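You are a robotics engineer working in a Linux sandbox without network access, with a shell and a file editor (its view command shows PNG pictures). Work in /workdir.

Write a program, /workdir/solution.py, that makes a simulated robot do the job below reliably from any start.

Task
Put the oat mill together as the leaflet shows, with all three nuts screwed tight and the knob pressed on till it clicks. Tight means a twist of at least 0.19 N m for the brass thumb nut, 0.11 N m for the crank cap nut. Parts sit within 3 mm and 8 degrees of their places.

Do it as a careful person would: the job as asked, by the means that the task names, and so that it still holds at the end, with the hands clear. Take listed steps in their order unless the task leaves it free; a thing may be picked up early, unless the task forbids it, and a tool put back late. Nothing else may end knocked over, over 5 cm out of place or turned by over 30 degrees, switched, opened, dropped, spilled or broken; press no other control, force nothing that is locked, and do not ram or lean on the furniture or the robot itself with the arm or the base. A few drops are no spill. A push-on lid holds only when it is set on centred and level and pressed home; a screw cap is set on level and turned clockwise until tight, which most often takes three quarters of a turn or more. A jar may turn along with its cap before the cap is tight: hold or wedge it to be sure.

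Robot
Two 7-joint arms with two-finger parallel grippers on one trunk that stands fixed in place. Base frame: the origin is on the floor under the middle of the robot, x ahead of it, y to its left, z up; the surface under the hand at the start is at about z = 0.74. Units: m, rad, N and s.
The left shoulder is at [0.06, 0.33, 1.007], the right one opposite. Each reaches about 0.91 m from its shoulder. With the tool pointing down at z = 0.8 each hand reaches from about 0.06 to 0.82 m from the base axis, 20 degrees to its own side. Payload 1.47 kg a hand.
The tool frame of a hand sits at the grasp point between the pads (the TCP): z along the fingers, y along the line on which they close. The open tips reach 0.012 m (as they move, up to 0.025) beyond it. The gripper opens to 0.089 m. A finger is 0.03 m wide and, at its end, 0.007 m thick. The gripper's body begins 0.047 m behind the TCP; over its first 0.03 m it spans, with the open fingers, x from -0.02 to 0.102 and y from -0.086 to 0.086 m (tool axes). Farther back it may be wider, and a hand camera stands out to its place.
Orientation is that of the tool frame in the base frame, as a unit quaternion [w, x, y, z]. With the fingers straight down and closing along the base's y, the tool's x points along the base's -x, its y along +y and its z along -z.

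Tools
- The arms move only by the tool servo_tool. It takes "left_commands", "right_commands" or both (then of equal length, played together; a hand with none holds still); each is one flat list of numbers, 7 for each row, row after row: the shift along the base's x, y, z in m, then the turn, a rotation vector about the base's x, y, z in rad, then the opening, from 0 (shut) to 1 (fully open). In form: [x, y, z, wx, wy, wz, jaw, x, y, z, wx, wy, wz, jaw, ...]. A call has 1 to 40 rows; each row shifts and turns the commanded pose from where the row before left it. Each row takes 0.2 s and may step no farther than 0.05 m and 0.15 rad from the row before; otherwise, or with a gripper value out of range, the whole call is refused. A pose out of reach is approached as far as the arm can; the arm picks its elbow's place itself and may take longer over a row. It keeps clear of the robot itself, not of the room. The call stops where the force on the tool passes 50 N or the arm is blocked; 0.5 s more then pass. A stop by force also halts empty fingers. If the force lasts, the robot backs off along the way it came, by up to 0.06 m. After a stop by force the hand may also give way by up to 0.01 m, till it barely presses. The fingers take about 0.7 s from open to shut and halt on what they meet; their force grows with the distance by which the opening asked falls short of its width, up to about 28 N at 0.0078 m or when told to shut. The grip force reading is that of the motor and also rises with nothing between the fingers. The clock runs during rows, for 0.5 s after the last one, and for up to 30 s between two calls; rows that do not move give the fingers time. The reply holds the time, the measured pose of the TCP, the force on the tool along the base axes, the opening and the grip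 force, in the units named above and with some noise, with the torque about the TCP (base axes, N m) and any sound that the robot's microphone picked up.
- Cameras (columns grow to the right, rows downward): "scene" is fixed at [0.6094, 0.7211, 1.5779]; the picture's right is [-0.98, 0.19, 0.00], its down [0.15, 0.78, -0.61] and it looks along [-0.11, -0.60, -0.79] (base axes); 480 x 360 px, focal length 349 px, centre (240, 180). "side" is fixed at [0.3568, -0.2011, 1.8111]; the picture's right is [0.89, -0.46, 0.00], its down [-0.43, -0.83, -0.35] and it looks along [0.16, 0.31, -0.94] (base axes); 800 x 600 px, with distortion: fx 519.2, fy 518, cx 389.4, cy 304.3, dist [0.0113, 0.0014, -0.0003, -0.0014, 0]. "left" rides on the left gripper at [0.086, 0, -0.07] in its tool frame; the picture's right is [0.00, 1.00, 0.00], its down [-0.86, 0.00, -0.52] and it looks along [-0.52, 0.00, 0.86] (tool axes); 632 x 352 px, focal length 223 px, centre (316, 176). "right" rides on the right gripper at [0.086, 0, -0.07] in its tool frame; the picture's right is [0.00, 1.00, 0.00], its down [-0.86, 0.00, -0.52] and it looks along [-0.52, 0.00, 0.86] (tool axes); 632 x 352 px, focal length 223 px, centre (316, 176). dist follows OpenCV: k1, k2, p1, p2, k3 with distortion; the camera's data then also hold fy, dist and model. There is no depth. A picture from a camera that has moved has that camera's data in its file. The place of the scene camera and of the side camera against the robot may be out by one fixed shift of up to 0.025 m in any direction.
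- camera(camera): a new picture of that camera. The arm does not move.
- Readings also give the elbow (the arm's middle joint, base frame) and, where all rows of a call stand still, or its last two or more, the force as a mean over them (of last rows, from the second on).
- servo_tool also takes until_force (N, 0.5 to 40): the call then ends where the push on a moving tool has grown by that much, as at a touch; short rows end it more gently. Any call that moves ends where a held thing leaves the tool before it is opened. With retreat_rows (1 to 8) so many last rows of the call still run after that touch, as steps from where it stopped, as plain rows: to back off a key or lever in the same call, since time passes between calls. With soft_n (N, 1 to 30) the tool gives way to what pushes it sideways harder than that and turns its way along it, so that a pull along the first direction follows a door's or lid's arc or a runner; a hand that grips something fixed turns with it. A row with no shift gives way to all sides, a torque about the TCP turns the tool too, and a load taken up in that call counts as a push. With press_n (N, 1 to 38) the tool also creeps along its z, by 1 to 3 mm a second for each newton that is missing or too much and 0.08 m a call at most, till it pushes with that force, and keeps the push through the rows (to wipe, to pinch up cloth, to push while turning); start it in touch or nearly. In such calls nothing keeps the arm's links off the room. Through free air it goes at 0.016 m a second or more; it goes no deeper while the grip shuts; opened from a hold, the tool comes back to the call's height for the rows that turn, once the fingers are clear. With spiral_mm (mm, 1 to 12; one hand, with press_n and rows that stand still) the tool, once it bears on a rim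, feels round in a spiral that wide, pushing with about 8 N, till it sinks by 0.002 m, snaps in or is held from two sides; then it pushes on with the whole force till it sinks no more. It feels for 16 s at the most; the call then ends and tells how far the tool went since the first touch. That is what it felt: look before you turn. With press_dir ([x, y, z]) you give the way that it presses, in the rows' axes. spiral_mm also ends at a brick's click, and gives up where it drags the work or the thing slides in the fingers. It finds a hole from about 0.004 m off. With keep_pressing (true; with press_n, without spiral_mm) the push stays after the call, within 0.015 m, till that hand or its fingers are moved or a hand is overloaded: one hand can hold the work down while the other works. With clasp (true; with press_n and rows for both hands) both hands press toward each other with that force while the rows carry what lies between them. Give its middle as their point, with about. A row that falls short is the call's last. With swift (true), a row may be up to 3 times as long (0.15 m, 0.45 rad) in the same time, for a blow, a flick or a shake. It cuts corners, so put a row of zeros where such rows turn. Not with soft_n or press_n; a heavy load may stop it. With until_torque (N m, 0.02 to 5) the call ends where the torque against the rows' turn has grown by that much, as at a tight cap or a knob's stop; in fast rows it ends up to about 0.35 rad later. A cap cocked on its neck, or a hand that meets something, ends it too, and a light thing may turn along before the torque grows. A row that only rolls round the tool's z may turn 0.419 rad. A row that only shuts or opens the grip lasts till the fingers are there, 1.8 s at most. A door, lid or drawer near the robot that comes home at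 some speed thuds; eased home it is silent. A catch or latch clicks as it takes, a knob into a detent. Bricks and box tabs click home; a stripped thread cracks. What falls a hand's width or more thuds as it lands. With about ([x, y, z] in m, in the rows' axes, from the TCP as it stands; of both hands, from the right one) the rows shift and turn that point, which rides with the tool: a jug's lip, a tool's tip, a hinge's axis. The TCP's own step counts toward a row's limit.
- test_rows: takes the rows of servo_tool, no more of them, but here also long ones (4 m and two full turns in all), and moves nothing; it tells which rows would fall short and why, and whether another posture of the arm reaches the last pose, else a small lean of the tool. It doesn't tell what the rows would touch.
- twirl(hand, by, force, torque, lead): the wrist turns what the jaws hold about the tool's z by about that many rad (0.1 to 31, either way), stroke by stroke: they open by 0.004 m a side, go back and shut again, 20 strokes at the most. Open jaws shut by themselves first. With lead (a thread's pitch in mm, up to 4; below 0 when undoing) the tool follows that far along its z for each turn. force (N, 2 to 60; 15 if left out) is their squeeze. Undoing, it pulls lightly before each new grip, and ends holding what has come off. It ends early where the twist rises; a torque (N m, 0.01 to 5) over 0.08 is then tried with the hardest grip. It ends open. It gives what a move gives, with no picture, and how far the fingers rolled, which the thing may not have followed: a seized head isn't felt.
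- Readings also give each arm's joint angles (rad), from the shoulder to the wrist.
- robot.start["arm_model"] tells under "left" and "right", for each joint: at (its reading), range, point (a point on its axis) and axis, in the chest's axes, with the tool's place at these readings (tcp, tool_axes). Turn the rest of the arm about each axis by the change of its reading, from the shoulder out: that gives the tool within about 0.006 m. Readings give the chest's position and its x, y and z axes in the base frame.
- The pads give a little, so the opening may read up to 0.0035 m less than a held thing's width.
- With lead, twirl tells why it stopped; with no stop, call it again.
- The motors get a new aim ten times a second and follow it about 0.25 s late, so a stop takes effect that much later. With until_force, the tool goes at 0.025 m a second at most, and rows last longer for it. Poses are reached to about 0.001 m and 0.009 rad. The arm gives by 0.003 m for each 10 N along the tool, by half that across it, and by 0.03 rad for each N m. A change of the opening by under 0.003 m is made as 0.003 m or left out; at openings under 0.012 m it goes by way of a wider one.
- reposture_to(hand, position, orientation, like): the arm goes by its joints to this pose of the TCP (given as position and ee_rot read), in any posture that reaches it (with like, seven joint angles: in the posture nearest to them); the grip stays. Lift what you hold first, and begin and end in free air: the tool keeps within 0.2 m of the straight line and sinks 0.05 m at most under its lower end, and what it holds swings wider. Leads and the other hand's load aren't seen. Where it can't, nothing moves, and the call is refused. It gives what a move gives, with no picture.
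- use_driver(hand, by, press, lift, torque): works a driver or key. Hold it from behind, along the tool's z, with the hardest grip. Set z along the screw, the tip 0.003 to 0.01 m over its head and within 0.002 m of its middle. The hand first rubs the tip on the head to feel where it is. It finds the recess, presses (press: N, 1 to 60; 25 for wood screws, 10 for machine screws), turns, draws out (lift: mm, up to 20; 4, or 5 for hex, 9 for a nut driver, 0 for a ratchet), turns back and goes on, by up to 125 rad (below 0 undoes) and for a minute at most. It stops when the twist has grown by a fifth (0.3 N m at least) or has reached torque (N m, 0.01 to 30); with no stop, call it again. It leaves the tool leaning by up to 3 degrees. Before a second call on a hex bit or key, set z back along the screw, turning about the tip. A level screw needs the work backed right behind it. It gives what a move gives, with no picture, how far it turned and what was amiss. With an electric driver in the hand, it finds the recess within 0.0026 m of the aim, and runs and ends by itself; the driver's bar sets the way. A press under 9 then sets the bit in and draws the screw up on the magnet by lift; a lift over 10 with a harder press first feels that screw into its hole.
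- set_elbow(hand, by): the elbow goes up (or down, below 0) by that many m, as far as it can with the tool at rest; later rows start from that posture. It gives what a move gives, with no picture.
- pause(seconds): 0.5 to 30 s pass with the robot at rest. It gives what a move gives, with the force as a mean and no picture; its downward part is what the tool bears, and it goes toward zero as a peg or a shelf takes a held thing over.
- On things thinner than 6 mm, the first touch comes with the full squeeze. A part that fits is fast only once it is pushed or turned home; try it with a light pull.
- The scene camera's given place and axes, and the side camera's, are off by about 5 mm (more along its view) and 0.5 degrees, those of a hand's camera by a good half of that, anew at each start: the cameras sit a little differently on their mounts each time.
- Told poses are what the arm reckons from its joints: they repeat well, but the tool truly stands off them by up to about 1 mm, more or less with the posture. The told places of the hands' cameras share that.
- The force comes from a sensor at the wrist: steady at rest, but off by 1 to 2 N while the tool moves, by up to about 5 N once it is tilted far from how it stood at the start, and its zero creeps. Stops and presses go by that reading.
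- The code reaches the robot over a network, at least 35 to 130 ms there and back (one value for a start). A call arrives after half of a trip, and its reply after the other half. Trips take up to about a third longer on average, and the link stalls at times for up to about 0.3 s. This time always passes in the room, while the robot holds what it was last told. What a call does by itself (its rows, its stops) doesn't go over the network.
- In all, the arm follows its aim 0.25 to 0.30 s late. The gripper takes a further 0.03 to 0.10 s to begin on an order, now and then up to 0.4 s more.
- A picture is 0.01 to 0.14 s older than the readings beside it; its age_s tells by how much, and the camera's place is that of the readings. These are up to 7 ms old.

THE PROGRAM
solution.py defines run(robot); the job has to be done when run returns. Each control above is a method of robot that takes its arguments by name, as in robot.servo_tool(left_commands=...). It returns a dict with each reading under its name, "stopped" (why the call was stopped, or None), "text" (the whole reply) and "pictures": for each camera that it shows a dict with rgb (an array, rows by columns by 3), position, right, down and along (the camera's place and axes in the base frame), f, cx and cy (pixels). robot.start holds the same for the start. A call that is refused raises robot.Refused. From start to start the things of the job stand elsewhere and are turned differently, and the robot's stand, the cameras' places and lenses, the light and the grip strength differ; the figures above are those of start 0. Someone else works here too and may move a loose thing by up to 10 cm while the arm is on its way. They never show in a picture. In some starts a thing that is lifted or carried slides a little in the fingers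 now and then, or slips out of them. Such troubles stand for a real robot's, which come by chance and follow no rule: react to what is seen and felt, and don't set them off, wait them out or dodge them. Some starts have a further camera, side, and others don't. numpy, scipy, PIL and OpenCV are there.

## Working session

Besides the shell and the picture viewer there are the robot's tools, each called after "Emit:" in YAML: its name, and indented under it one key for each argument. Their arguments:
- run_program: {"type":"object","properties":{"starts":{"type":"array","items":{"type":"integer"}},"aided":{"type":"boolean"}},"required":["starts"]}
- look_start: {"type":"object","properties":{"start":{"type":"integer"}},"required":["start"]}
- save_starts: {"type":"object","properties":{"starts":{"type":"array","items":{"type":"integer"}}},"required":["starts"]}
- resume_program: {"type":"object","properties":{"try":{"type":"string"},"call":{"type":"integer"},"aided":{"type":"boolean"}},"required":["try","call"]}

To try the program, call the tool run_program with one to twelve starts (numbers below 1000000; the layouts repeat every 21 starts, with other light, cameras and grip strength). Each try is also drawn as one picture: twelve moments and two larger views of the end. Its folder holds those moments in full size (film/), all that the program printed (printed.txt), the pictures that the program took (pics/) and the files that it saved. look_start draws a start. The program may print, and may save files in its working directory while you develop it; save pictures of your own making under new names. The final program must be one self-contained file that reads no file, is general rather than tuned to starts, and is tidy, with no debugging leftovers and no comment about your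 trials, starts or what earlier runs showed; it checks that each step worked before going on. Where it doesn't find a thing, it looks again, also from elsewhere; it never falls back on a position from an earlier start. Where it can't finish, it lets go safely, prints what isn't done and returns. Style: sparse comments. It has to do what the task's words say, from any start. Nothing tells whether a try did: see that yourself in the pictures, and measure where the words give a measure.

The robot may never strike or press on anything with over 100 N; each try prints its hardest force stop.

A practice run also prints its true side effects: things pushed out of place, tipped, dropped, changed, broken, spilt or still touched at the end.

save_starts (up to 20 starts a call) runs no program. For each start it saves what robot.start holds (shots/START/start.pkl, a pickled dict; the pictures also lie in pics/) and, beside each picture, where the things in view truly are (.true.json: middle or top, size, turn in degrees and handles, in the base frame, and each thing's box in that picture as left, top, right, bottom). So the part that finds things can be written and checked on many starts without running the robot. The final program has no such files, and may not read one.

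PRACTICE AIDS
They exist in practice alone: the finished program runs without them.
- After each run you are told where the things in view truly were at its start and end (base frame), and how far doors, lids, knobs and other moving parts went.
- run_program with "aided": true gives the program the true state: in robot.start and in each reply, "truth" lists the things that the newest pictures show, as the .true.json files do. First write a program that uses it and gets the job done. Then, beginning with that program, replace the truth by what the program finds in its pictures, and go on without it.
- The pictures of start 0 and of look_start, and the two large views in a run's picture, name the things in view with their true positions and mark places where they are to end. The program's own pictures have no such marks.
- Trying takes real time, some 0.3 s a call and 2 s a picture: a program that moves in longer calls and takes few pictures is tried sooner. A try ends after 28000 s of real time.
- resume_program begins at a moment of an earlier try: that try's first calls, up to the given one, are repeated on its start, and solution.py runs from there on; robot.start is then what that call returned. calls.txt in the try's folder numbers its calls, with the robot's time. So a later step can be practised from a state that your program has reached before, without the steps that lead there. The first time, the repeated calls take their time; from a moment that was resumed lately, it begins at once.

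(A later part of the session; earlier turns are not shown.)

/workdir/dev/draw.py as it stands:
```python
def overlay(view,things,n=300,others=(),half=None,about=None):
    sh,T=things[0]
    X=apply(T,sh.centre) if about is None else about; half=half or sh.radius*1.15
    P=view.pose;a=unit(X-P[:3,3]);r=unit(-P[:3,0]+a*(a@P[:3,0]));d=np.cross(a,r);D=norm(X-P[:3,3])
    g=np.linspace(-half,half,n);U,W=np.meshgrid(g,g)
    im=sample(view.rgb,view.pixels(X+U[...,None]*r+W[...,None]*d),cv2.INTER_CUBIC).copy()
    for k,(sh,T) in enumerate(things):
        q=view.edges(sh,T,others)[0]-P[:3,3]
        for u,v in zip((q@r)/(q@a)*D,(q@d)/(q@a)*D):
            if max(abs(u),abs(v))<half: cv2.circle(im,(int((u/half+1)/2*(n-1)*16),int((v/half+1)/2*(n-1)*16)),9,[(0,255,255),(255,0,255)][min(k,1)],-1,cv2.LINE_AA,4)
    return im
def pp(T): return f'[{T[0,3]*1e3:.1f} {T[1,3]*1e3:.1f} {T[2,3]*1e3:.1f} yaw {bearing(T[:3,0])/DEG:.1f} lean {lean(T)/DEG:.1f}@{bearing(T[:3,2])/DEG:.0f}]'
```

Emit:
run_program:
  starts: [84,86,87,88,89,90,91,92,93,94,95,96]

```text
start 84: the program ran to its end; ended at 153 s after 97 calls; force stops 0; side effects: none; picture: runs/036_start84/film.png
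truly, at the start (base frame, m): flour cup middle [0.434, 0.244, 0.767], turned 93.0 degrees; flour sieve middle [0.481, 0.445, 0.758], turned 94.0 degrees; spacer post middle [0.393, 0.132, 0.768], turned 20.0 degrees; spacer post middle [0.723, 0.483, 0.768], turned 167.0 degrees; spacer post middle [0.682, 0.35, 0.777], turned -90.0 degrees; spacer post middle [0.729, 0.1, 0.777], turned 131.0 degrees; burr deck middle [0.477, 0.034, 0.759], turned -149.0 degrees; mill axle middle [0.682, -0.075, 0.806], turned -90.0 degrees; cone burr middle [0.723, -0.264, 0.763], turned -174.0 degrees; ring burr middle [0.512, 0.24, 0.76], turned 28.0 degrees; mill hopper middle [0.556, 0.467, 0.767], turned -4.0 degrees; mill bridge middle [0.414, -0.131, 0.752], turned 98.0 degrees; mill crank middle [0.484, -0.219, 0.761], turned -90.0 degrees; brass thumb nut middle [0.482, 0.177, 0.757], turned 74.0 degrees; brass thumb nut middle [0.733, -0.145, 0.757], turned -73.0 degrees; crank cap nut middle [0.592, -0.215, 0.758], turned -90.0 degrees
truly, at the end (base frame, m): flour cup middle [0.434, 0.244, 0.767], turned 93.0 degrees; flour sieve middle [0.481, 0.445, 0.758], turned 94.0 degrees; spacer post middle [0.393, 0.132, 0.768], turned 20.0 degrees; spacer post middle [0.723, 0.483, 0.768], turned 167.0 degrees; spacer post middle [0.682, 0.35, 0.777], turned -90.0 degrees; spacer post middle [0.729, 0.1, 0.777], turned 131.0 degrees; burr deck middle [0.477, 0.034, 0.759], turned -149.0 degrees; mill axle middle [0.682, -0.075, 0.806], turned -90.0 degrees; cone burr middle [0.723, -0.264, 0.763], turned -174.0 degrees; ring burr middle [0.512, 0.24, 0.76], turned 28.0 degrees; mill hopper middle [0.556, 0.467, 0.767], turned -4.0 degrees; mill bridge middle [0.414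, -0.131, 0.752], turned 98.0 degrees; mill crank middle [0.484, -0.219, 0.761], turned -90.0 degrees; brass thumb nut middle [0.482, 0.177, 0.757], turned 74.0 degrees; brass thumb nut middle [0.733, -0.145, 0.757], turned -73.0 degrees; crank cap nut middle [0.592, -0.215, 0.758], turned -90.0 degrees

start 86: the program ran to its end; ended at 161 s after 97 calls; force stops 0; side effects: none; picture: runs/036_start86/film.png
truly, at the start (base frame, m): flour cup middle [0.573, 0.127, 0.767], turned 62.0 degrees; flour sieve middle [0.767, 0.225, 0.754], turned -21.0 degrees; spacer post middle [0.795, 0.333, 0.768], turned 123.0 degrees; spacer post middle [0.634, 0.115, 0.777], turned -147.0 degrees; spacer post middle [0.682, 0.2, 0.777], turned -90.0 degrees; spacer post middle [0.41, 0.063, 0.768], turned -121.0 degrees; burr deck middle [0.525, -0.06, 0.759], turned -90.0 degrees; mill axle middle [0.682, -0.225, 0.806], turned -90.0 degrees; cone burr middle [0.796, -0.36, 0.754], turned -140.0 degrees; ring burr middle [0.452, 0.145, 0.76], turned 157.0 degrees; mill hopper middle [0.617, 0.294, 0.77], turned 30.0 degrees; mill bridge middle [0.453, -0.06, 0.755], turned -90.0 degrees; mill crank middle [0.604, -0.426, 0.757], turned -162.0 degrees; brass thumb nut middle [0.457, -0.222, 0.757], turned 122.0 degrees; brass thumb nut middle [0.743, -0.074, 0.757], turned 77.0 degrees; crank cap nut middle [0.592, -0.365, 0.758], turned -90.0 degrees
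truly, at the end (base frame, m): flour cup middle [0.573, 0.127, 0.767], turned 62.0 degrees; flour sieve middle [0.767, 0.225, 0.754], turned -21.0 degrees; spacer post middle [0.795, 0.333, 0.768], turned 123.0 degrees; spacer post middle [0.634, 0.115, 0.777], turned -147.0 degrees; spacer post middle [0.682, 0.2, 0.777], turned -90.0 degrees; spacer post middle [0.41, 0.063, 0.768], turned -121.0 degrees; burr deck middle [0.525, -0.06, 0.759], turned -90.0 degrees; mill axle middle [0.682, -0.225, 0.806], turned -90.0 degrees; cone burr middle [0.796, -0.36, 0.754], turned -140.0 degrees; ring burr middle [0.452, 0.145, 0.76], turned 157.0 degrees; mill hopper middle [0.617, 0.294, 0.77], turned 30.0 degrees; mill bridge middle [0.453, -0.06, 0.755], turned -90.0 degrees; mill crank middle [0.604, -0.426, 0.757], turned -162.0 degrees; brass thumb nut middle [0.457, -0.222, 0.757], turned 122.0 degrees; brass thumb nut middle [0.743, -0.074, 0.757], turned 77.0 degrees; crank cap nut middle [0.592, -0.365, 0.758], turned -90.0 degrees

start 87: the program ran to its end; ended at 165 s after 104 calls; force stops 0; side effects: none; picture: runs/036_start87/film.png
truly, at the start (base frame, m): flour cup middle [0.541, 0.271, 0.767], turned 98.0 degrees; flour sieve middle [0.609, 0.363, 0.758], turned 155.0 degrees; spacer post middle [0.43, 0.107, 0.777], turned 152.0 degrees; spacer post middle [0.406, 0.291, 0.768], turned -147.0 degrees; spacer post middle [0.682, 0.35, 0.777], turned -90.0 degrees; spacer post middle [0.699, 0.436, 0.777], turned -32.0 degrees; burr deck middle [0.478, -0.052, 0.759], turned 119.0 degrees; mill axle middle [0.682, -0.075, 0.806], turned -90.0 degrees; cone burr middle [0.646, -0.225, 0.763], turned -90.0 degrees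; ring burr middle [0.76, 0.392, 0.756], turned -66.0 degrees; mill hopper middle [0.654, 0.257, 0.77], turned 88.0 degrees; mill bridge middle [0.414, 0.427, 0.751], turned 94.0 degrees; mill crank middle [0.506, -0.202, 0.761], turned -51.0 degrees; brass thumb nut middle [0.723, -0.225, 0.757], turned 83.0 degrees; brass thumb nut middle [0.743, -0.165, 0.757], turned -59.0 degrees; crank cap nut middle [0.592, -0.215, 0.758], turned -90.0 degrees
truly, at the end (base frame, m): flour cup middle [0.541, 0.271, 0.767], turned 98.0 degrees; flour sieve middle [0.609, 0.363, 0.758], turned 155.0 degrees; spacer post middle [0.43, 0.107, 0.777], turned 152.0 degrees; spacer post middle [0.406, 0.291, 0.768], turned -147.0 degrees; spacer post middle [0.682, 0.35, 0.777], turned -90.0 degrees; spacer post middle [0.699, 0.436, 0.777], turned -32.0 degrees; burr deck middle [0.478, -0.052, 0.759], turned 119.0 degrees; mill axle middle [0.682, -0.075, 0.806], turned -90.0 degrees; cone burr middle [0.646, -0.225, 0.763], turned -90.0 degrees; ring burr middle [0.76, 0.392, 0.756], turned -66.0 degrees; mill hopper middle [0.654, 0.257, 0.77], turned 88.0 degrees; mill bridge middle [0.414, 0.427, 0.751], turned 94.0 degrees; mill crank middle [0.506, -0.202, 0.761], turned -51.0 degrees; brass thumb nut middle [0.723, -0.225, 0.757], turned 83.0 degrees; brass thumb nut middle [0.743, -0.165, 0.757], turned -59.0 degrees; crank cap nut middle [0.592, -0.215, 0.758], turned -90.0 degrees

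start 88: the program ran to its end; ended at 153 s after 97 calls; force stops 0; side effects: none; picture: runs/036_start88/film.png
truly, at the start (base frame, m): flour cup middle [0.668, 0.445, 0.767], turned -160.0 degrees; flour sieve middle [0.58, 0.3, 0.758], turned 174.0 degrees; spacer post middle [0.646, -0.063, 0.777], turned 141.0 degrees; spacer post middle [0.595, 0.434, 0.777], turned -69.0 degrees; spacer post middle [0.732, 0.35, 0.777], turned -90.0 degrees; spacer post middle [0.529, 0.415, 0.777], turned 132.0 degrees; burr deck middle [0.575, 0.09, 0.759], turned -90.0 degrees; mill axle middle [0.732, -0.075, 0.806], turned -90.0 degrees; cone burr middle [0.578, -0.28, 0.759], turned 147.0 degrees; ring burr middle [0.795, 0.171, 0.76], turned -98.0 degrees; mill hopper middle [0.669, 0.26, 0.77], turned -81.0 degrees; mill bridge middle [0.503, 0.09, 0.755], turned -90.0 degrees; mill crank middle [0.543, -0.087, 0.761], turned -147.0 degrees; brass thumb nut middle [0.506, 0.215, 0.757], turned 65.0 degrees; brass thumb nut middle [0.781, -0.184, 0.757], turned 21.0 degrees; crank cap nut middle [0.642, -0.215, 0.758], turned -90.0 degrees
truly, at the end (base frame, m): flour cup middle [0.668, 0.445, 0.767], turned -160.0 degrees; flour sieve middle [0.58, 0.3, 0.758], turned 174.0 degrees; spacer post middle [0.646, -0.063, 0.777], turned 141.0 degrees; spacer post middle [0.595, 0.434, 0.777], turned -69.0 degrees; spacer post middle [0.732, 0.35, 0.777], turned -90.0 degrees; spacer post middle [0.529, 0.415, 0.777], turned 132.0 degrees; burr deck middle [0.575, 0.09, 0.759], turned -90.0 degrees; mill axle middle [0.732, -0.075, 0.806], turned -90.0 degrees; cone burr middle [0.578, -0.28, 0.759], turned 147.0 degrees; ring burr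 middle [0.795, 0.171, 0.76], turned -98.0 degrees; mill hopper middle [0.669, 0.26, 0.77], turned -81.0 degrees; mill bridge middle [0.503, 0.09, 0.755], turned -90.0 degrees; mill crank middle [0.543, -0.087, 0.761], turned -147.0 degrees; brass thumb nut middle [0.506, 0.215, 0.757], turned 65.0 degrees; brass thumb nut middle [0.781, -0.184, 0.757], turned 21.0 degrees; crank cap nut middle [0.642, -0.215, 0.758], turned -90.0 degrees

start 89: the program ran to its end; ended at 162 s after 107 calls; force stops 0; side effects: none; picture: runs/036_start89/film.png
truly, at the start (base frame, m): flour cup middle [0.493, 0.388, 0.767], turned -16.0 degrees; flour sieve middle [0.589, 0.396, 0.758], turned -174.0 degrees; spacer post middle [0.761, 0.346, 0.777], turned -160.0 degrees; spacer post middle [0.727, 0.49, 0.768], turned 59.0 degrees; spacer post middle [0.732, 0.3, 0.777], turned -90.0 degrees; spacer post middle [0.566, 0.266, 0.777], turned -48.0 degrees; burr deck middle [0.575, 0.04, 0.759], turned -90.0 degrees; mill axle middle [0.732, -0.125, 0.806], turned -90.0 degrees; cone burr middle [0.608, -0.367, 0.754], turned -110.0 degrees; ring burr middle [0.656, 0.283, 0.76], turned 123.0 degrees; mill hopper middle [0.568, 0.188, 0.77], turned 80.0 degrees; mill bridge middle [0.503, 0.04, 0.755], turned -90.0 degrees; mill crank middle [0.571, -0.125, 0.761], turned -90.0 degrees; brass thumb nut middle [0.729, -0.317, 0.757], turned -121.0 degrees; brass thumb nut middle [0.436, -0.001, 0.748], turned 39.0 degrees; crank cap nut middle [0.642, -0.265, 0.758], turned -90.0 degrees
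truly, at the end (base frame, m): flour cup middle [0.493, 0.388, 0.767], turned -16.0 degrees; flour sieve middle [0.589, 0.396, 0.758], turned -174.0 degrees; spacer post middle [0.761, 0.346, 0.777], turned -160.0 degrees; spacer post middle [0.727, 0.49, 0.768], turned 59.0 degrees; spacer post middle [0.732, 0.3, 0.777], turned -90.0 degrees; spacer post middle [0.566, 0.266, 0.777], turned -48.0 degrees; burr deck middle [0.575, 0.04, 0.759], turned -90.0 degrees; mill axle middle [0.732, -0.125, 0.806], turned -90.0 degrees; cone burr middle [0.608, -0.367, 0.754], turned -110.0 degrees; ring burr middle [0.656, 0.283, 0.76], turned 123.0 degrees; mill hopper middle [0.568, 0.188, 0.77], turned 80.0 degrees; mill bridge middle [0.503, 0.04, 0.755], turned -90.0 degrees; mill crank middle [0.571, -0.125, 0.761], turned -90.0 degrees; brass thumb nut middle [0.729, -0.317, 0.757], turned -121.0 degrees; brass thumb nut middle [0.436, -0.001, 0.748], turned 39.0 degrees; crank cap nut middle [0.642, -0.265, 0.758], turned -90.0 degrees

start 90: the program ran to its end; ended at 162 s after 108 calls; force stops 0; side effects: none; picture: runs/036_start90/film.png
truly, at the start (base frame, m): flour cup middle [0.306, 0.205, 0.767], turned 119.0 degrees; flour sieve middle [0.362, 0.405, 0.757], turned -31.0 degrees; spacer post middle [0.513, 0.228, 0.777], turned -57.0 degrees; spacer post middle [0.397, 0.31, 0.777], turned 180.0 degrees; spacer post middle [0.532, 0.3, 0.777], turned -90.0 degrees; spacer post middle [0.625, 0.133, 0.752], turned 69.0 degrees; burr deck middle [0.375, 0.04, 0.759], turned -90.0 degrees; mill axle middle [0.532, -0.125, 0.806], turned -90.0 degrees; cone burr middle [0.347, -0.27, 0.763], turned -61.0 degrees; ring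 burr middle [0.74, 0.354, 0.751], turned -178.0 degrees; mill hopper middle [0.449, 0.178, 0.77], turned -5.0 degrees; mill bridge middle [0.269, 0.018, 0.753], turned -80.0 degrees; mill crank middle [0.294, -0.17, 0.761], turned -65.0 degrees; brass thumb nut middle [0.557, -0.334, 0.753], turned 1.0 degrees; brass thumb nut middle [0.359, -0.123, 0.757], turned 63.0 degrees; crank cap nut middle [0.442, -0.265, 0.758], turned -90.0 degrees
truly, at the end (base frame, m): flour cup middle [0.306, 0.205, 0.767], turned 119.0 degrees; flour sieve middle [0.362, 0.405, 0.757], turned -31.0 degrees; spacer post middle [0.513, 0.228, 0.777], turned -57.0 degrees; spacer post middle [0.397, 0.31, 0.777], turned 180.0 degrees; spacer post middle [0.532, 0.3, 0.777], turned -90.0 degrees; spacer post middle [0.625, 0.133, 0.752], turned 69.0 degrees; burr deck middle [0.375, 0.04, 0.759], turned -90.0 degrees; mill axle middle [0.532, -0.125, 0.806], turned -90.0 degrees; cone burr middle [0.347, -0.27, 0.763], turned -61.0 degrees; ring burr middle [0.74, 0.354, 0.751], turned -178.0 degrees; mill hopper middle [0.449, 0.178, 0.77], turned -5.0 degrees; mill bridge middle [0.269, 0.018, 0.753], turned -80.0 degrees; mill crank middle [0.294, -0.17, 0.761], turned -65.0 degrees; brass thumb nut middle [0.557, -0.334, 0.753], turned 1.0 degrees; brass thumb nut middle [0.359, -0.123, 0.757], turned 63.0 degrees; crank cap nut middle [0.442, -0.265, 0.758], turned -90.0 degrees

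start 91: the program ran to its end; ended at 157 s after 97 calls; force stops 0; side effects: none; picture: runs/036_start91/film.png
truly, at the start (base frame, m): flour cup middle [0.497, 0.344, 0.767], turned 57.0 degrees; flour sieve middle [0.598, 0.469, 0.754], turned -154.0 degrees; spacer post middle [0.773, 0.498, 0.768], turned -155.0 degrees; spacer post middle [0.494, 0.491, 0.768], turned 83.0 degrees; spacer post middle [0.682, 0.35, 0.777], turned -90.0 degrees; spacer post middle [0.526, 0.251, 0.777], turned 150.0 degrees; burr deck middle [0.521, -0.052, 0.759], turned -96.0 degrees; mill axle middle [0.682, -0.075, 0.806], turned -90.0 degrees; cone burr middle [0.545, -0.228, 0.763], turned -33.0 degrees; ring burr middle [0.606, 0.301, 0.76], turned 154.0 degrees; mill hopper middle [0.825, 0.38, 0.761], turned 64.0 degrees; mill bridge middle [0.432, -0.123, 0.755], turned -103.0 degrees; mill crank middle [0.423, 0.076, 0.755], turned 130.0 degrees; brass thumb nut middle [0.728, -0.257, 0.757], turned 26.0 degrees; brass thumb nut middle [0.57, -0.319, 0.748], turned 48.0 degrees; crank cap nut middle [0.592, -0.215, 0.758], turned -90.0 degrees
truly, at the end (base frame, m): flour cup middle [0.497, 0.344, 0.767], turned 57.0 degrees; flour sieve middle [0.598, 0.469, 0.754], turned -154.0 degrees; spacer post middle [0.773, 0.498, 0.768], turned -155.0 degrees; spacer post middle [0.494, 0.491, 0.768], turned 83.0 degrees; spacer post middle [0.682, 0.35, 0.777], turned -90.0 degrees; spacer post middle [0.526, 0.251, 0.777], turned 150.0 degrees; burr deck middle [0.521, -0.052, 0.759], turned -96.0 degrees; mill axle middle [0.682, -0.075, 0.806], turned -90.0 degrees; cone burr middle [0.545, -0.228, 0.763], turned -33.0 degrees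; ring burr middle [0.606, 0.301, 0.76], turned 154.0 degrees; mill hopper middle [0.825, 0.38, 0.761], turned 64.0 degrees; mill bridge middle [0.432, -0.123, 0.755], turned -103.0 degrees; mill crank middle [0.423, 0.076, 0.755], turned 130.0 degrees; brass thumb nut middle [0.728, -0.257, 0.757], turned 26.0 degrees; brass thumb nut middle [0.57, -0.319, 0.748], turned 48.0 degrees; crank cap nut middle [0.592, -0.215, 0.758], turned -90.0 degrees

start 92: the program ran to its end; ended at 154 s after 97 calls; force stops 0; side effects: none; picture: runs/036_start92/film.png
truly, at the start (base frame, m): flour cup middle [0.411, 0.132, 0.764], turned -176.0 degrees; flour sieve middle [0.544, 0.407, 0.756], turned 45.0 degrees; spacer post middle [0.552, -0.083, 0.777], turned 173.0 degrees; spacer post middle [0.433, 0.38, 0.777], turned 6.0 degrees; spacer post middle [0.682, 0.3, 0.777], turned -90.0 degrees; spacer post middle [0.404, 0.293, 0.768], turned -55.0 degrees; burr deck middle [0.525, 0.04, 0.759], turned -90.0 degrees; mill axle middle [0.682, -0.125, 0.806], turned -90.0 degrees; cone burr middle [0.724, -0.067, 0.763], turned 135.0 degrees; ring burr middle [0.732, 0.108, 0.76], turned 45.0 degrees; mill hopper middle [0.489, 0.287, 0.77], turned -32.0 degrees; mill bridge middle [0.434, -0.035, 0.755], turned -90.0 degrees; mill crank middle [0.447, -0.247, 0.767], turned 58.0 degrees; brass thumb nut middle [0.588, -0.389, 0.748], turned 31.0 degrees; brass thumb nut middle [0.409, -0.164, 0.748], turned -79.0 degrees; crank cap nut middle [0.592, -0.265, 0.758], turned -90.0 degrees
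truly, at the end (base frame, m): flour cup middle [0.411, 0.132, 0.764], turned -176.0 degrees; flour sieve middle [0.544, 0.407, 0.756], turned 45.0 degrees; spacer post middle [0.552, -0.083, 0.777], turned 173.0 degrees; spacer post middle [0.433, 0.38, 0.777], turned 6.0 degrees; spacer post middle [0.682, 0.3, 0.777], turned -90.0 degrees; spacer post middle [0.404, 0.293, 0.768], turned -55.0 degrees; burr deck middle [0.525, 0.04, 0.759], turned -90.0 degrees; mill axle middle [0.682, -0.125, 0.806], turned -90.0 degrees; cone burr middle [0.724, -0.067, 0.763], turned 135.0 degrees; ring burr middle [0.732, 0.108, 0.76], turned 45.0 degrees; mill hopper middle [0.489, 0.287, 0.77], turned -32.0 degrees; mill bridge middle [0.434, -0.035, 0.755], turned -90.0 degrees; mill crank middle [0.447, -0.247, 0.767], turned 58.0 degrees; brass thumb nut middle [0.588, -0.389, 0.748], turned 31.0 degrees; brass thumb nut middle [0.409, -0.164, 0.748], turned -79.0 degrees; crank cap nut middle [0.592, -0.265, 0.758], turned -90.0 degrees

start 93: the program ran to its end; ended at 161 s after 103 calls; force stops 0; side effects: none; picture: runs/036_start93/film.png
truly, at the start (base frame, m): flour cup middle [0.397, 0.178, 0.767], turned -6.0 degrees; flour sieve middle [0.703, 0.361, 0.755], turned -134.0 degrees; spacer post middle [0.71, 0.236, 0.768], turned -13.0 degrees; spacer post middle [0.677, 0.071, 0.777], turned -77.0 degrees; spacer post middle [0.632, 0.25, 0.777], turned -90.0 degrees; spacer post middle [0.431, 0.302, 0.777], turned 47.0 degrees; burr deck middle [0.475, -0.01, 0.759], turned -90.0 degrees; mill axle middle [0.632, -0.175, 0.806], turned -90.0 degrees; cone burr middle [0.631, -0.367, 0.763], turned 145.0 degrees; ring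 burr middle [0.548, 0.36, 0.757], turned -120.0 degrees; mill hopper middle [0.511, 0.178, 0.77], turned -2.0 degrees; mill bridge middle [0.378, -0.032, 0.755], turned 115.0 degrees; mill crank middle [0.405, -0.178, 0.761], turned 89.0 degrees; brass thumb nut middle [0.35, -0.217, 0.748], turned -83.0 degrees; brass thumb nut middle [0.68, -0.183, 0.757], turned -116.0 degrees; crank cap nut middle [0.542, -0.315, 0.758], turned -90.0 degrees
truly, at the end (base frame, m): flour cup middle [0.397, 0.178, 0.767], turned -6.0 degrees; flour sieve middle [0.703, 0.361, 0.755], turned -134.0 degrees; spacer post middle [0.71, 0.236, 0.768], turned -13.0 degrees; spacer post middle [0.677, 0.071, 0.777], turned -77.0 degrees; spacer post middle [0.632, 0.25, 0.777], turned -90.0 degrees; spacer post middle [0.431, 0.302, 0.777], turned 47.0 degrees; burr deck middle [0.475, -0.01, 0.759], turned -90.0 degrees; mill axle middle [0.632, -0.175, 0.806], turned -90.0 degrees; cone burr middle [0.631, -0.367, 0.763], turned 145.0 degrees; ring burr middle [0.548, 0.36, 0.757], turned -120.0 degrees; mill hopper middle [0.511, 0.178, 0.77], turned -2.0 degrees; mill bridge middle [0.378, -0.032, 0.755], turned 115.0 degrees; mill crank middle [0.405, -0.178, 0.761], turned 89.0 degrees; brass thumb nut middle [0.35, -0.217, 0.748], turned -83.0 degrees; brass thumb nut middle [0.68, -0.183, 0.757], turned -116.0 degrees; crank cap nut middle [0.542, -0.315, 0.758], turned -90.0 degrees

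start 94: the program ran to its end; ended at 170 s after 105 calls; force stops 0; side effects: none; picture: runs/036_start94/film.png
truly, at the start (base frame, m): flour cup middle [0.464, 0.083, 0.767], turned -134.0 degrees; flour sieve middle [0.558, 0.222, 0.758], turned 115.0 degrees; spacer post middle [0.742, -0.169, 0.777], turned -151.0 degrees; spacer post middle [0.73, 0.149, 0.777], turned -27.0 degrees; spacer post middle [0.682, 0.2, 0.777], turned -90.0 degrees; spacer post middle [0.637, 0.116, 0.777], turned -44.0 degrees; burr deck middle [0.428, -0.311, 0.759], turned 81.0 degrees; mill axle middle [0.682, -0.225, 0.806], turned -90.0 degrees; cone burr middle [0.53, -0.35, 0.763], turned -76.0 degrees; ring burr middle [0.48, 0.274, 0.76], turned 173.0 degrees; mill hopper middle [0.704, 0.274, 0.77], turned -114.0 degrees; mill bridge middle [0.43, -0.048, 0.755], turned 114.0 degrees; mill crank middle [0.727, -0.443, 0.756], turned 75.0 degrees; brass thumb nut middle [0.546, -0.49, 0.748], turned 26.0 degrees; brass thumb nut middle [0.547, -0.199, 0.757], turned 102.0 degrees; crank cap nut middle [0.592, -0.365, 0.758], turned -90.0 degrees
truly, at the end (base frame, m): flour cup middle [0.464, 0.083, 0.767], turned -134.0 degrees; flour sieve middle [0.558, 0.222, 0.758], turned 115.0 degrees; spacer post middle [0.742, -0.169, 0.777], turned -151.0 degrees; spacer post middle [0.73, 0.149, 0.777], turned -27.0 degrees; spacer post middle [0.682, 0.2, 0.777], turned -90.0 degrees; spacer post middle [0.637, 0.116, 0.777], turned -44.0 degrees; burr deck middle [0.428, -0.311, 0.759], turned 81.0 degrees; mill axle middle [0.682, -0.225, 0.806], turned -90.0 degrees; cone burr middle [0.53, -0.35, 0.763], turned -76.0 degrees;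 ring burr middle [0.48, 0.274, 0.76], turned 173.0 degrees; mill hopper middle [0.704, 0.274, 0.77], turned -114.0 degrees; mill bridge middle [0.43, -0.048, 0.755], turned 114.0 degrees; mill crank middle [0.727, -0.443, 0.756], turned 75.0 degrees; brass thumb nut middle [0.546, -0.49, 0.748], turned 26.0 degrees; brass thumb nut middle [0.547, -0.199, 0.757], turned 102.0 degrees; crank cap nut middle [0.592, -0.365, 0.758], turned -90.0 degrees

start 95: the program ran to its end; ended at 158 s after 97 calls; force stops 0; side effects: none; picture: runs/036_start95/film.png
truly, at the start (base frame, m): flour cup middle [0.688, 0.256, 0.767], turned 79.0 degrees; flour sieve middle [0.444, 0.346, 0.758], turned 110.0 degrees; spacer post middle [0.574, 0.434, 0.748], turned 168.0 degrees; spacer post middle [0.615, 0.433, 0.768], turned 140.0 degrees; spacer post middle [0.632, 0.3, 0.777], turned -90.0 degrees; spacer post middle [0.586, 0.372, 0.777], turned 94.0 degrees; burr deck middle [0.475, 0.04, 0.759], turned -90.0 degrees; mill axle middle [0.632, -0.125, 0.806], turned -90.0 degrees; cone burr middle [0.415, -0.265, 0.763], turned -4.0 degrees; ring burr middle [0.61, 0.213, 0.76], turned -76.0 degrees; mill hopper middle [0.711, 0.358, 0.767], turned 14.0 degrees; mill bridge middle [0.403, 0.04, 0.755], turned -90.0 degrees; mill crank middle [0.527, -0.371, 0.752], turned 88.0 degrees; brass thumb nut middle [0.645, -0.265, 0.757], turned -13.0 degrees; brass thumb nut middle [0.382, -0.203, 0.757], turned -179.0 degrees; crank cap nut middle [0.542, -0.265, 0.758], turned -90.0 degrees
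truly, at the end (base frame, m): flour cup middle [0.688, 0.256, 0.767], turned 79.0 degrees; flour sieve middle [0.444, 0.346, 0.758], turned 110.0 degrees; spacer post middle [0.574, 0.434, 0.748], turned 168.0 degrees; spacer post middle [0.615, 0.433, 0.768], turned 140.0 degrees; spacer post middle [0.632, 0.3, 0.777], turned -90.0 degrees; spacer post middle [0.586, 0.372, 0.777], turned 94.0 degrees; burr deck middle [0.475, 0.04, 0.759], turned -90.0 degrees; mill axle middle [0.632, -0.125, 0.806], turned -90.0 degrees; cone burr middle [0.415, -0.265, 0.763], turned -4.0 degrees; ring burr middle [0.61, 0.213, 0.76], turned -76.0 degrees; mill hopper middle [0.711, 0.358, 0.767], turned 14.0 degrees; mill bridge middle [0.403, 0.04, 0.755], turned -90.0 degrees; mill crank middle [0.527, -0.371, 0.752], turned 88.0 degrees; brass thumb nut middle [0.645, -0.265, 0.757], turned -13.0 degrees; brass thumb nut middle [0.382, -0.203, 0.757], turned -179.0 degrees; crank cap nut middle [0.542, -0.265, 0.758], turned -90.0 degrees

start 96: the program ran to its end; ended at 166 s after 108 calls; force stops 0; side effects: none; picture: runs/036_start96/film.png
truly, at the start (base frame, m): flour cup middle [0.348, 0.155, 0.767], turned 113.0 degrees; flour sieve middle [0.365, 0.282, 0.758], turned -124.0 degrees; spacer post middle [0.512, 0.325, 0.777], turned 78.0 degrees; spacer post middle [0.684, 0.354, 0.768], turned 83.0 degrees; spacer post middle [0.582, 0.25, 0.777], turned -90.0 degrees; spacer post middle [0.425, 0.105, 0.777], turned 75.0 degrees; burr deck middle [0.425, -0.01, 0.759], turned -90.0 degrees; mill axle middle [0.582, -0.175, 0.806], turned -90.0 degrees; cone burr middle [0.381, -0.168, 0.763], turned -114.0 degrees; ring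 burr middle [0.421, 0.363, 0.757], turned -177.0 degrees; mill hopper middle [0.617, 0.155, 0.77], turned 8.0 degrees; mill bridge middle [0.313, -0.046, 0.752], turned -79.0 degrees; mill crank middle [0.361, -0.261, 0.769], turned 50.0 degrees; brass thumb nut middle [0.531, -0.165, 0.757], turned 37.0 degrees; brass thumb nut middle [0.637, 0.017, 0.757], turned 50.0 degrees; crank cap nut middle [0.492, -0.315, 0.758], turned -90.0 degrees
truly, at the end (base frame, m): flour cup middle [0.348, 0.155, 0.767], turned 113.0 degrees; flour sieve middle [0.365, 0.282, 0.758], turned -124.0 degrees; spacer post middle [0.512, 0.325, 0.777], turned 78.0 degrees; spacer post middle [0.684, 0.354, 0.768], turned 83.0 degrees; spacer post middle [0.582, 0.25, 0.777], turned -90.0 degrees; spacer post middle [0.425, 0.105, 0.777], turned 75.0 degrees; burr deck middle [0.425, -0.01, 0.759], turned -90.0 degrees; mill axle middle [0.582, -0.175, 0.806], turned -90.0 degrees; cone burr middle [0.381, -0.168, 0.763], turned -114.0 degrees; ring burr middle [0.421, 0.363, 0.757], turned -177.0 degrees; mill hopper middle [0.617, 0.155, 0.77], turned 8.0 degrees; mill bridge middle [0.313, -0.046, 0.752], turned -79.0 degrees; mill crank middle [0.361, -0.261, 0.769], turned 50.0 degrees; brass thumb nut middle [0.531, -0.165, 0.757], turned 37.0 degrees; brass thumb nut middle [0.637, 0.017, 0.757], turned 50.0 degrees; crank cap nut middle [0.492, -0.315, 0.758], turned -90.0 degrees
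```

```bash
cd /workdir; tail -n 12 runs/036_start84/printed.txt | cut -c1-250; tail -n 12 runs/036_start84/log.txt | cut -c1-250; cat dev/d1.py
```

```text
    ~~~~~~~~~~~~~~~^^^^^^^^^^^^^^^^^^^^^^^^^^^^^^^^^^^^^^^^^^^^
  File "solution.py", line 1713, in take_stock
    self.sightings += Search(self.bench, views, focus).find(self.missing(), self.searches)
                      ~~~~~~~~~~~~~~~~~~~~~~~~~~~~~~~~~~~~~^^^^^^^^^^^^^^^^^^^^^^^^^^^^^^^
  File "solution.py", line 2317, in w
    r=f(*a,**k)
  File "solution.py", line 2318, in w
    if after: after(r,*a,**k)
              ~~~~~^^^^^^^^^^
TypeError: _free() takes 3 positional arguments but 4 were given

END cpu 47.18086305200001 calls 97

QUIET|={'match','find_base','find_board','is_gone'}
print=lambda *a: log('PRINT',*a)
T0=time.process_time()
def _plan(r,*a):
    p,th,pose,site=r;log(f'PLAN {th.shape.name} {pp(pose)} cost {p.cost:.1f}',p.arm and p.arm.side,p.arm and f'pitch {180-lean(p.grasp)/DEG:.0f} w {p.grip.width*1e3:.0f}+{p.spread*1e3:.0f}','VIA '+pp(site.pose) if site else '',f'cpu {time.process_time()-T0:.0f}')
spy(globals(),'plan_fetch',_plan)
def _state(J):
    st=LEAFLET[J.done]
    log('STEP',J.done,st.shape.name,'call',CALLS[0]);save_state(J)
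def save_state(J):
    class Pk(pickle.Pickler):
        def persistent_id(s,o): return o.name if isinstance(o,Shape) else o.__name__ if any(o is c for c in(Thing,Bench,Camera)) else None
    with open(f'state{CALLS[0]}.pkl','wb') as o: Pk(o).dump((J.bench,J.done,[(a.camera,a.aim,a.jaw,a.held,a.lost) for a in J.arms],J.robot.start['arm_model']))
spy(Job,'fit_next',before=_state)
def _gone(r,J,th,views):
    others=J.bench.around(th,.15);sh=th.shape
    vs=[v for v in views if norm(v.eye-th.centre)<.45 and len(v.edges(sh,th.pose,others)[0])>.5*len(sh.edges(apply(inv(th.pose),v.eye))[0])]
    if vs:
        T=REF(sh,th.pose,vs,leeway((1,1,.3),.5),(2,1.5,1),others);log('  GONE' if r else '  here',sh.name,sys._getframe(2).f_code.co_name,[v.n for v in vs],'%.2f %.1f'%(clearness(sh,T,vs,others),norm((T-th.pose)[:3,3])*1e3),f'fit{len(FITS)}' if r else '')
        if r: FITS.append(overlay(vs[-1],[(sh,T)],240,others,half=sh.radius*1.5))
spy(Hands,'is_gone',_gone)
def _found(r,S,shapes,*a): log(f'SEARCH v{S.views[0].n}:{S.views[-1].n+1}',S.focus,[s.name for s in shapes] if len(shapes)<6 else '',*[f'{t.shape.name[:4]} {x:.2f}{np.int32(t.centre*1e3)}' for x,t in r[:3]])
def _acc(S,t):
    if S.focus is not None: log('FOUND',t.shape.name,'%.2f'%S.sightings(t.shape,.4)[0].rating,pp(t.pose))
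spy(Search,'accept',before=_acc)
spy(Job,'find_on_mill',lambda r,J,*a: r and log('ON MILL',len(J.bench.fitted)>J.done))
spy(Search,'find',_found)
spy(Job,'sink',lambda r,J,a,s,h,e,*x: log(f'  sunk {a.held.shape.name} {J.height(a.load):.1f} for {h} off {((a.load.pose-s)[:2,3]*1e3).round(1)}'))
def _cl(r,J,a,v):
    QUIET.discard('fit_load');ag=agreement(a.tracing,a.held.pose,[v.from_tool()])
    log(f'  SLID {a.held.shape.name} {r*1e3:.0f}' if r else '  load',pp(a.held.pose),f'v{v.n} ag {ag:.2f}/{a.tracing.at_best:.2f}')
spy(Hands,'check_load',_cl,lambda *a: QUIET.add('fit_load'))
_off=lambda T,g: np.r_[(T-g.seen)[:2,3]*1e3,rotvec(T@inv(g.seen))[2]/DEG].round(1)
spy(Groping,'note_catch',lambda r,g,T: setattr(g,'last',T))
spy(Groping,'next_try',lambda r,g,z: log('  PROBING z%.1f'%(z*1e3-751),_off(g.last,g),'push','[]','next',_off(r,g)))
_run=run
def run(robot):
    try: _run(Spy(robot))
    except Exception: log(traceback.format_exc())
    log('END cpu',time.process_time()-T0,'calls',CALLS[0]);dump()
```

```bash
cd /workdir && grep -n "_free" dev/hook.py dev/draw.py dev/d1.py </dev/null | cut -c1-300; cat dev/hook.py | cut -c1-260; grep -c TypeError runs/036_start*/log.txt
```

```text
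dev/hook.py:53:def _free(r,S,shapes):
dev/hook.py:67:spy(Bench,'__init__',before=lambda *a:(_trim(),_lock()));spy(Search,'__init__',before=_lock);spy(Search,'find',_free);spy(Hands,'travel',_trim)


import pickle,time,traceback,sys
np.set_printoptions(suppress=True,precision=2,linewidth=170)
LOG=open('log.txt','w');VIEWS=[];CALLS=[0]
def log(*a): LOG.write(" ".join(map(str,a))+"\n");LOG.flush()
class Spy:
    def __init__(s,r): s.r=r;s.start=r.start;s.Refused=r.Refused
    def __getattr__(s,n):
        def f(**k):
            CALLS[0]+=1
            r=getattr(s.r,n)(**k)
            if n=='camera': return r
            h=k.get('hand') or ('left' if 'left_commands' in k else 'right')
            rows=np.reshape(k.get(h+'_commands',[]),(-1,7))
            o={a:b for a,b in k.items() if a not in('hand','position','orientation','like',h+'_commands')}
            ex={a:b for a,b in r.items() if not a.startswith(('left_','right_','chest')) and a not in('text','t','pictures','truth','stops so far') and 'joints allow' not in a and not a.startswith('stopped in') and b is not None}
            if 'stopped' in ex: ex['stopped']=ex['stopped'].replace('; the commanded pose is now the measured one','').replace('the force on the tool changed by as much as was asked','touch')
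            more=[l for l in r['text'].split('\n') if l.strip() and l.split(':')[0] not in r]
            log(f"  #{CALLS[0]} {r['t']:.0f}s {h[0]} {n[:5]}",*([len(rows),(rows[:,:3].sum(0)*1e3).round(1)] if len(rows) else []),o or '','->',(np.array(r[h+'_position'])*1e3).round(1),'F',np.round(r.get(h+'_mean force',r[h+'_contact_force']),1),'w%.1f'%(r[h+
            return r
        return f
def spy(cls,name,after=None,before=None):
    g=isinstance(cls,dict);f=cls[name] if g else getattr(cls,name)
    def w(*a,**k):
        if before: before(*a,**k)
        r=f(*a,**k)
        if after: after(r,*a,**k)
        return r
    if g: cls[name]=w
    else: setattr(cls,name,w)
def _look(v,a):
    v.n=len(VIEWS);v.call=CALLS[0];VIEWS.append(0);_put(dict(v.picture,rgb=cv2.imencode('.png',v.rgb)[1],side=a.side,tag='',width=a.width,tool=a.pose,call=CALLS[0],held=a.held and (a.held.shape.name,a.held.pose)))
spy(Arm,'look',_look)
class _Fits(list):
    def append(s,im): list.append(s,cv2.imencode('.jpg',im)[1])
FITS=_Fits()
def _ref(T,sh,T0,views,*a,**k):
    who=sys._getframe(2).f_code.co_name
    if who in QUIET or not views: return
    if isinstance(sh,Tracing): sh.name='trace';sh.radius=.03
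    d=inv(T0)@T
    log(f'  fit{len(FITS)} {who} {sh.name} v{[v.n for v in views]}',pp(T),'moved',((apply(T,sh.centre)-apply(T0,sh.centre))*1e3).round(1),(rotvec(T@inv(T0))/DEG).round(1),'ag %.2f'%agreement(sh,T,views[-1:],k.get('others',())))
    im=overlay(views[-1],[(sh,T)],240,k.get('others',()));cv2.putText(im,f'{len(FITS)} {who}',(2,12),0,.45,(255,0,0),1);FITS.append(im)
QUIET=set();REF=refine
spy(globals(),'refine',_ref)
def dump():
    pickle.dump(list(FITS),open('fits.pkl','wb'))
def _put(v):
    with open('views.pkl','ab') as o: pickle.dump(v,o)
import ctypes,fcntl
_trim=lambda *a,**k: ctypes.CDLL('libc.so.6').malloc_trim(0)
def _free(r,S,shapes):
    S.odd=S.tints=None
    for v in S.views:
        for k in('smooth','grain','soft_grain'): v.__dict__.pop(k,None)
    _trim();LOCK and LOCK.pop().close()
LOCK=[]
def _lock(*a,**k):
    while not LOCK:
        for i in range(3):
            try: f=open(f'/tmp/mill{i}.lock','a')
            except OSError: return
            try: fcntl.flock(f,fcntl.LOCK_EX|fcntl.LOCK_NB);LOCK.append(f);return
            except OSError: f.close()
        import select;select.select([],[],[],1)
spy(Bench,'__init__',before=lambda *a:(_trim(),_lock()));spy(Search,'__init__',before=_lock);spy(Search,'find',_free);spy(Hands,'travel',_trim)
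runs/036_start84/log.txt:1
runs/036_start86/log.txt:1
runs/036_start87/log.txt:1
runs/036_start88/log.txt:1
runs/036_start89/log.txt:1
runs/036_start90/log.txt:1
runs/036_start91/log.txt:1
runs/036_start92/log.txt:1
runs/036_start93/log.txt:1
runs/036_start94/log.txt:1
runs/036_start95/log.txt:1
runs/036_start96/log.txt:1
```

```bash
cd /workdir && cat src/60_find.py
```

```text
# Finding parts

CELL = 3 * MM

Look = collections.namedtuple("Look", "tints edges filled")
LOOKS = {DECK: Look((0.18, 0.01, -0.17), 0.49, 0.75),
         BRIDGE: Look((0.19, -0.01, -0.18), 0.58, 0.7),
         NUT: Look((0.27, -0.35, -0.75), 0.52, 1),
         KNOB: Look((0.36, -0.63, -0.18), 0.6, 0.95),
         RING: Look((0.11, -0.82, 0.04), 0.58, 0.95),
         CAP: Look((0.14, -0.88, 0.03), 0.75, 1),
         POST: Look((0.16, -1.01, -0.03), 0.68, 0.9),
         CUP: Look((0.12, -0.12, -0.04), 0.46, 0.55),
         SIEVE: Look((0.07, -0.31, 0.07), 0.44, 0.85),
         AXLE: Look((0.1, -0.05, 0.01), 0.35, 0.65),
         CRANK: Look((0.08, -0.16, 0.06), 0.36, 0.8),
         CONE: Look((0.07, 0.08, 0.06), 0.4, 0.55),
         HOPPER: Look((0.05, 0.04, 0.04), 0.29, 0.3)}
ROUNDS = ((2, 0.9), (4, 0.9), (9, 0.85), (16, 0.7))
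LAST_RESORTS = ((16, 0.6), (16, 0.5))
NUDGES = np.array(list(itertools.product((-2, 2), (-2, 2), (-3, 3)))) * MM

Sighting = collections.namedtuple("Sighting", "rating thing")


def by_rating(entry):
    return entry[0]


def clearness(shape, T, views, others=()):
    return agreement(shape, T, views, others) / LOOKS[shape].edges


def likeness(shape, tints):
    usual = np.array(LOOKS[shape].tints)
    return 1 / (1 + norm((tints - usual) / ([0.1, 0.3, 0.1] + 0.25 * abs(usual))) ** 4)


def scan(shape, turns, spots, views, ground=None):
    """For each turn of the shape, its best match with the pictures when its middle is at one of the spots."""
    middle = spots.mean(0)
    for R in turns:
        T = frame(middle, R) @ frame(-shape.centre)
        shifts = spots - middle
        if ground:
            low = apply(T, shape.hull)
            low = low[low[:, 2] < low[:, 2].min() + 0.01]
            shifts[:, 2] = (ground(low + shifts[:, None]) - low[:, 2]).max(1)
            lift = shifts[:, 2].mean() * EZ
            T, shifts = shifted(T, lift), shifts - lift
        total, count = np.zeros(len(spots)), 10
        for view in views:
            points, _, normals, _ = view.edges(shape, T)
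            if len(points):
                every = slice(None, None, 1 + len(points) // 70)
                grain = sample(view.soft_grain, view.pixels(points[every] + shifts[:, None]))
                weights = balanced(normals[every], np.ones(grain.shape[1]))
                total += grain.reshape(len(spots), -1) @ (weights[:, None] * doubled(normals[every])).ravel()
                count += weights.sum()
        yield total.max() / count, shifted(T, shifts[total.argmax()])


def oddness(bench, view):
    """How far each pixel's colour is from that of the bare board or table behind it, and where that can be told."""
    height, width = view.free.shape
    rays = np.float32(view.rays(np.mgrid[:width, :height].T.reshape(-1, 2))).reshape(height, width, 3)
    behind = view.eye + rays * ((bench.board.pose[2, 3] - view.eye[2]) / np.minimum(rays[..., 2:], -1e-3))
    known = bench.on_table(behind, -0.01) & (view.free > 0) & (rays[..., 2] < -0.4)
    level = known.copy()
    for card in bench.leaflet:
        at = view.pixels(card.skin)
        at = at[(abs(at) < 900).all(1)]
        if len(at):
            level &= cv2.fillConvexPoly(np.ones_like(view.free), cv2.convexHull(np.int32(at)), 0) > 0
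    tints = bench.tints(view) * np.float32([12, 3.5, 10])
    odd = np.ones((height, width), np.float32)
    known &= level | (tints[..., 1] < -0.7)
    for part in (level & bench.on_board(behind), level & ~bench.on_board(behind)):
        if part.sum() < 2000:
            known &= ~part
            continue
        bare = np.median(tints[part], axis=0)
        for tolerance in (1.5, 0.6):
            weight = np.float32(part * (np.exp(-(norm(tints - bare) / tolerance) ** 2) + 1e-3))[..., None]
            blend = cv2.blur(cv2.blur(np.dstack([tints * weight, weight]), (71, 71)), (71, 71))
            bare = blend[..., :3] / np.maximum(blend[..., 3:], 1e-9)
        odd[part] = norm(tints - bare)[part]
    return np.dstack([np.minimum(cv2.blur(odd, (3, 3)), 1), known * (0.1 * (1 - view.glare) if view.camera.dazzled else 1)])


@functools.lru_cache(None)
def attitudes(shape):
    """Turns in which the shape may rest: about upright, lying or upside down, and propped up."""
    step = min(0.35, (4 if shape is AXLE else 7) * MM / shape.radius)
    if shape.long:
        rolls, pitches = np.arange(-180, 180, 22.5) * DEG, (0, 14 * DEG) if shape is CRANK else (0,)
        angles = itertools.product(spread(0, shape.period, 0.7 * step), pitches, rolls)
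    else:
        tilts = np.array([0, 92]) * DEG if shape is AXLE else np.linspace(0, np.pi, 1 + 2 * round(np.pi / 2 / step))
        angles = [(yaw, tilt, 0) for tilt in tilts for yaw in spread(0, 2 * np.pi, step / (np.sin(tilt) + 1e-6))]
    turns = Rotation.from_euler("ZYX", list(angles)).as_matrix()
    turns = turns[lean(turns) < (91 if shape in REVERSIBLE else 181) * DEG]
    kinds = np.where(lean(turns) < 32 * DEG, 0, np.where(abs(wrap(lean(turns), np.pi / 2)) < 15 * DEG, 1, 2))
    return [turns[kinds == kind] for kind in np.unique(kinds)]


def best_views(views, point, count):
    """The nearest pictures of the point, from different sides."""
    views = [view for view in views if view.shows(point + 0.012 * np.r_[np.eye(3), -np.eye(3)]).all()]
    ways = np.array([view.eye - point for view in views]).reshape(-1, 3)
    costs, chosen = norm(ways) * [1 + view.camera.dazzled for view in views], []
    for _ in range(min(count, len(views))):
        k = costs.argmin()
        chosen.append(views[k])
        costs *= 1 + np.exp(-(norm(unit(ways) - unit(ways[k])) / 0.3) ** 2)
        costs[k] = np.inf
    return chosen


def aligned(shape, T, views, others=()):
    """The pose slid along a slender part and turned about a keyed one until its ends, lugs or flats match best."""
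    def best(options):
        return max(T @ options, key=lambda option: agreement(shape, option, views, others))

    if shape.long or shape is AXLE:
        T = best(frame(np.arange(-12, 13, 1.5)[:, None] * MM * (EX if shape.long else EZ)))
    if shape.period and not shape.long:
        T = best(spin(np.arange(0, shape.period, 4 * DEG)))
    return T


class Search:
    """Looks for parts where the pictures show something of their colour that no known thing explains."""

    def __init__(self, bench, views, focus=None):
        self.bench, self.views, self.focus = bench, views, focus
        self.odd = [packed(oddness(bench, view)) for view in views]
        self.tints = [packed(bench.tints(view)) for view in views]
        self.spots = lattice((0.15, -0.75), (1, 0.75), CELL)
        self.spots[..., 2] = bench.ground(self.spots)
        self.layers = [self.probe(self.spots + height * MM * EZ) for height in (7, 18)]
        self.tried = {}

    def probe(self, points):
        """How much the points stand out in all pictures that show them, their colour, and how far to trust that."""
        count = plainness = colour = 0
        for view, oddities, tints in zip(self.views, self.odd, self.tints):
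            at = view.pixels(points)
            odd, known = np.moveaxis(sample(oddities, at) + 1e-6, -1, 0)
            count += known
            plainness += known / (odd + 0.05)
            colour += sample(tints, at) * known[..., None]
        return count / plainness, colour / count[..., None], count / (count + 2)

    def unexplained(self, rim):
        mask = np.ones(self.spots.shape[:2], np.uint8)
        for thing in self.bench.things():
            if thing.shape is not PEG:
                cells = np.int32((thing.skin - self.spots[0, 0])[:, 1::-1] / CELL + 0.5)
                cv2.fillConvexPoly(mask, cv2.convexHull(np.ascontiguousarray(cells)), 0)
        return ndimage.distance_transform_edt(mask) * CELL > rim

    def strangers(self):
        """Points that cover the bulky things which are no part of the mill."""
        filled, _, trust = self.layers[1]
        bulky = ndimage.binary_opening((filled * trust > 0.65) & self.unexplained(0.02), iterations=11)
        return thin_out(np.concatenate([self.spots[bulky] + height * EZ for height in (0.015, 0.04)]), 0.01)

    def rate(self, shape, T, views, others):
        """About one where the pictures show the shape at this pose."""
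        filled, _, trust = self.probe(apply(T, shape.hull - MM * unit(shape.hull - shape.centre)))
        filled = np.percentile(filled[trust > 0.3], 20) if (trust > 0.3).any() else 0
        colour = likeness(shape, np.median(self.probe(apply(T, shape.bulk))[1], axis=0))
        return (clearness(shape, T, views, others) * self.bench.soundness(shape, T)
                * min(1, filled / LOOKS[shape].filled) * min(1, 0.45 + colour))

    def match(self, shape, turns, spots):
        middle = spots.mean(0) + 0.015 * EZ
        views = best_views(self.views, middle, 10)
        if len(views) < 2:
            return Sighting(0, None)
        others = self.bench.around(Thing(shape, frame(middle)), 0.08)
        guesses = []
        for _, T in sorted(scan(shape, turns, spots, views[:4], self.bench.ground), key=lambda entry: -entry[0]):
            if len(guesses) < 2 + len(turns) ** 0.35 and all(norm(apply(T - other, shape.hull)).max() > 9 * MM for other in guesses):
                guesses.append(T)
        fits = [refine(shape, T, views, leeway((6, 6, 2), 10), (3, 2, 1.5, 1), others) for T in guesses]
        T = max(fits, key=lambda T: self.rate(shape, T, views, others))
        ways = [T] if shape in REVERSIBLE else [T, reversed_pose(shape, T)]
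        fits = [refine(shape, aligned(shape, T, views, others), views, leeway(2, 5), (2, 1.5, 1), others) for T in ways]
        doubt = 0.3 if self.focus is None else 0.05
        T = max(fits, key=lambda T: support(shape, T, views, others) @ [1, -0.12]
                * self.bench.soundness(shape, T) * (1 - doubt * (lean(T) > 135 * DEG)))
        rating = self.rate(shape, T, views, others)
        for nudge in NUDGES:
            if 0.25 < rating < 0.95:
                other = shifted(turned(T, nudge[2] / shape.radius * EZ, apply(T, shape.centre)), nudge * [1, 1, 0])
                other = refine(shape, other, views, leeway((3, 3, 1), 5), (2, 1.5, 1), others)
                rating, T = max((rating, T), (self.rate(shape, other, views, others), other), key=by_rating)
        return Sighting(rating * (not self.bench.is_taken(Thing(shape, T))), Thing(shape, T))

    def leads(self, shape):
        """Kinds of attitude and spots at which to try the shape, the likeliest first."""
        promise = np.max([filled * trust * likeness(shape, tints) for filled, tints, trust in self.layers], axis=0)
        promise = cv2.GaussianBlur(promise * self.unexplained(3 * MM), (0, 0), 0.6 * shape.box[1, 1] / CELL)
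        if shape.long or shape is AXLE:
            offsets = lattice([-shape.radius] * 2, [shape.radius] * 2, CELL)
            bars = [np.float32((abs(offsets @ way) < CELL) & (norm(offsets) < shape.radius)) for way in heading(circle(20) / 2)]
            promise = np.max([cv2.filter2D(promise, -1, bar / bar.sum()) for bar in bars], axis=0)
        leads = [(0, 0, self.bench.fixtures[0].pose[None, :3, 3])] if shape is AXLE else []
        for rank in range(1, 15):
            peak = self.focus if rank == 1 and self.focus is not None else self.spots.reshape(-1, 3)[promise.argmax()]
            distance = norm((self.spots - peak)[..., :2])
            distance -= distance.min()
            promise[distance < 12 * MM + 0.5 * shape.radius] = 0
            leads += [(rank * (1, 1.5, 4.5)[kind], kind, self.spots[distance < (16 if kind else 12) * MM + 0.3 * shape.radius])
                      for kind in range(len(attitudes(shape)))]
        return [lead[1:] for lead in sorted(leads, key=lambda lead: lead[0])]

    def is_sure(self, sighting):
        """Anything but a plain, upright part has to be seen from near by."""
        near = self.focus is not None and norm((sighting.thing.centre - self.focus)[:2]) < 0.06
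        return near or (sighting.rating > 0.85 and lean(sighting.thing.pose) < 20 * DEG)

    def accept(self, thing):
        self.bench.loose.append(Thing(thing.shape, self.bench.levelled(thing.shape, thing.pose)))
        for key, (rating, other) in self.tried.items():
            if rating and self.bench.is_taken(other):
                self.tried[key] = Sighting(0, None)

    def find(self, shapes, need=0):
        """Adds the shapes that it is sure of to the bench's loose things, and returns sightings of the rest."""
        missing = sorted(shapes, key=list(LOOKS).index)
        for tries, least in ROUNDS + LAST_RESORTS[:need]:
            for shape in list(missing):
                for kind, spots in self.leads(shape)[:tries]:
                    key = shape, kind, spots.tobytes()
                    if key not in self.tried and not any(map(self.is_sure, self.sightings(shape, 0.9))):
                        self.tried[key] = self.match(shape, attitudes(shape)[kind], spots)
                for sighting in filter(self.is_sure, self.sightings(shape, least)[:None if need else missing.count(shape)]):
                    self.accept(sighting.thing)
                    missing.remove(shape)
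                    break
        return [sighting for shape in set(missing) for sighting in self.sightings(shape, 0.4)]

    def sightings(self, shape, least):
        return sorted((entry for key, entry in self.tried.items() if key[0] is shape and entry.rating > least),
                      key=by_rating, reverse=True)
```

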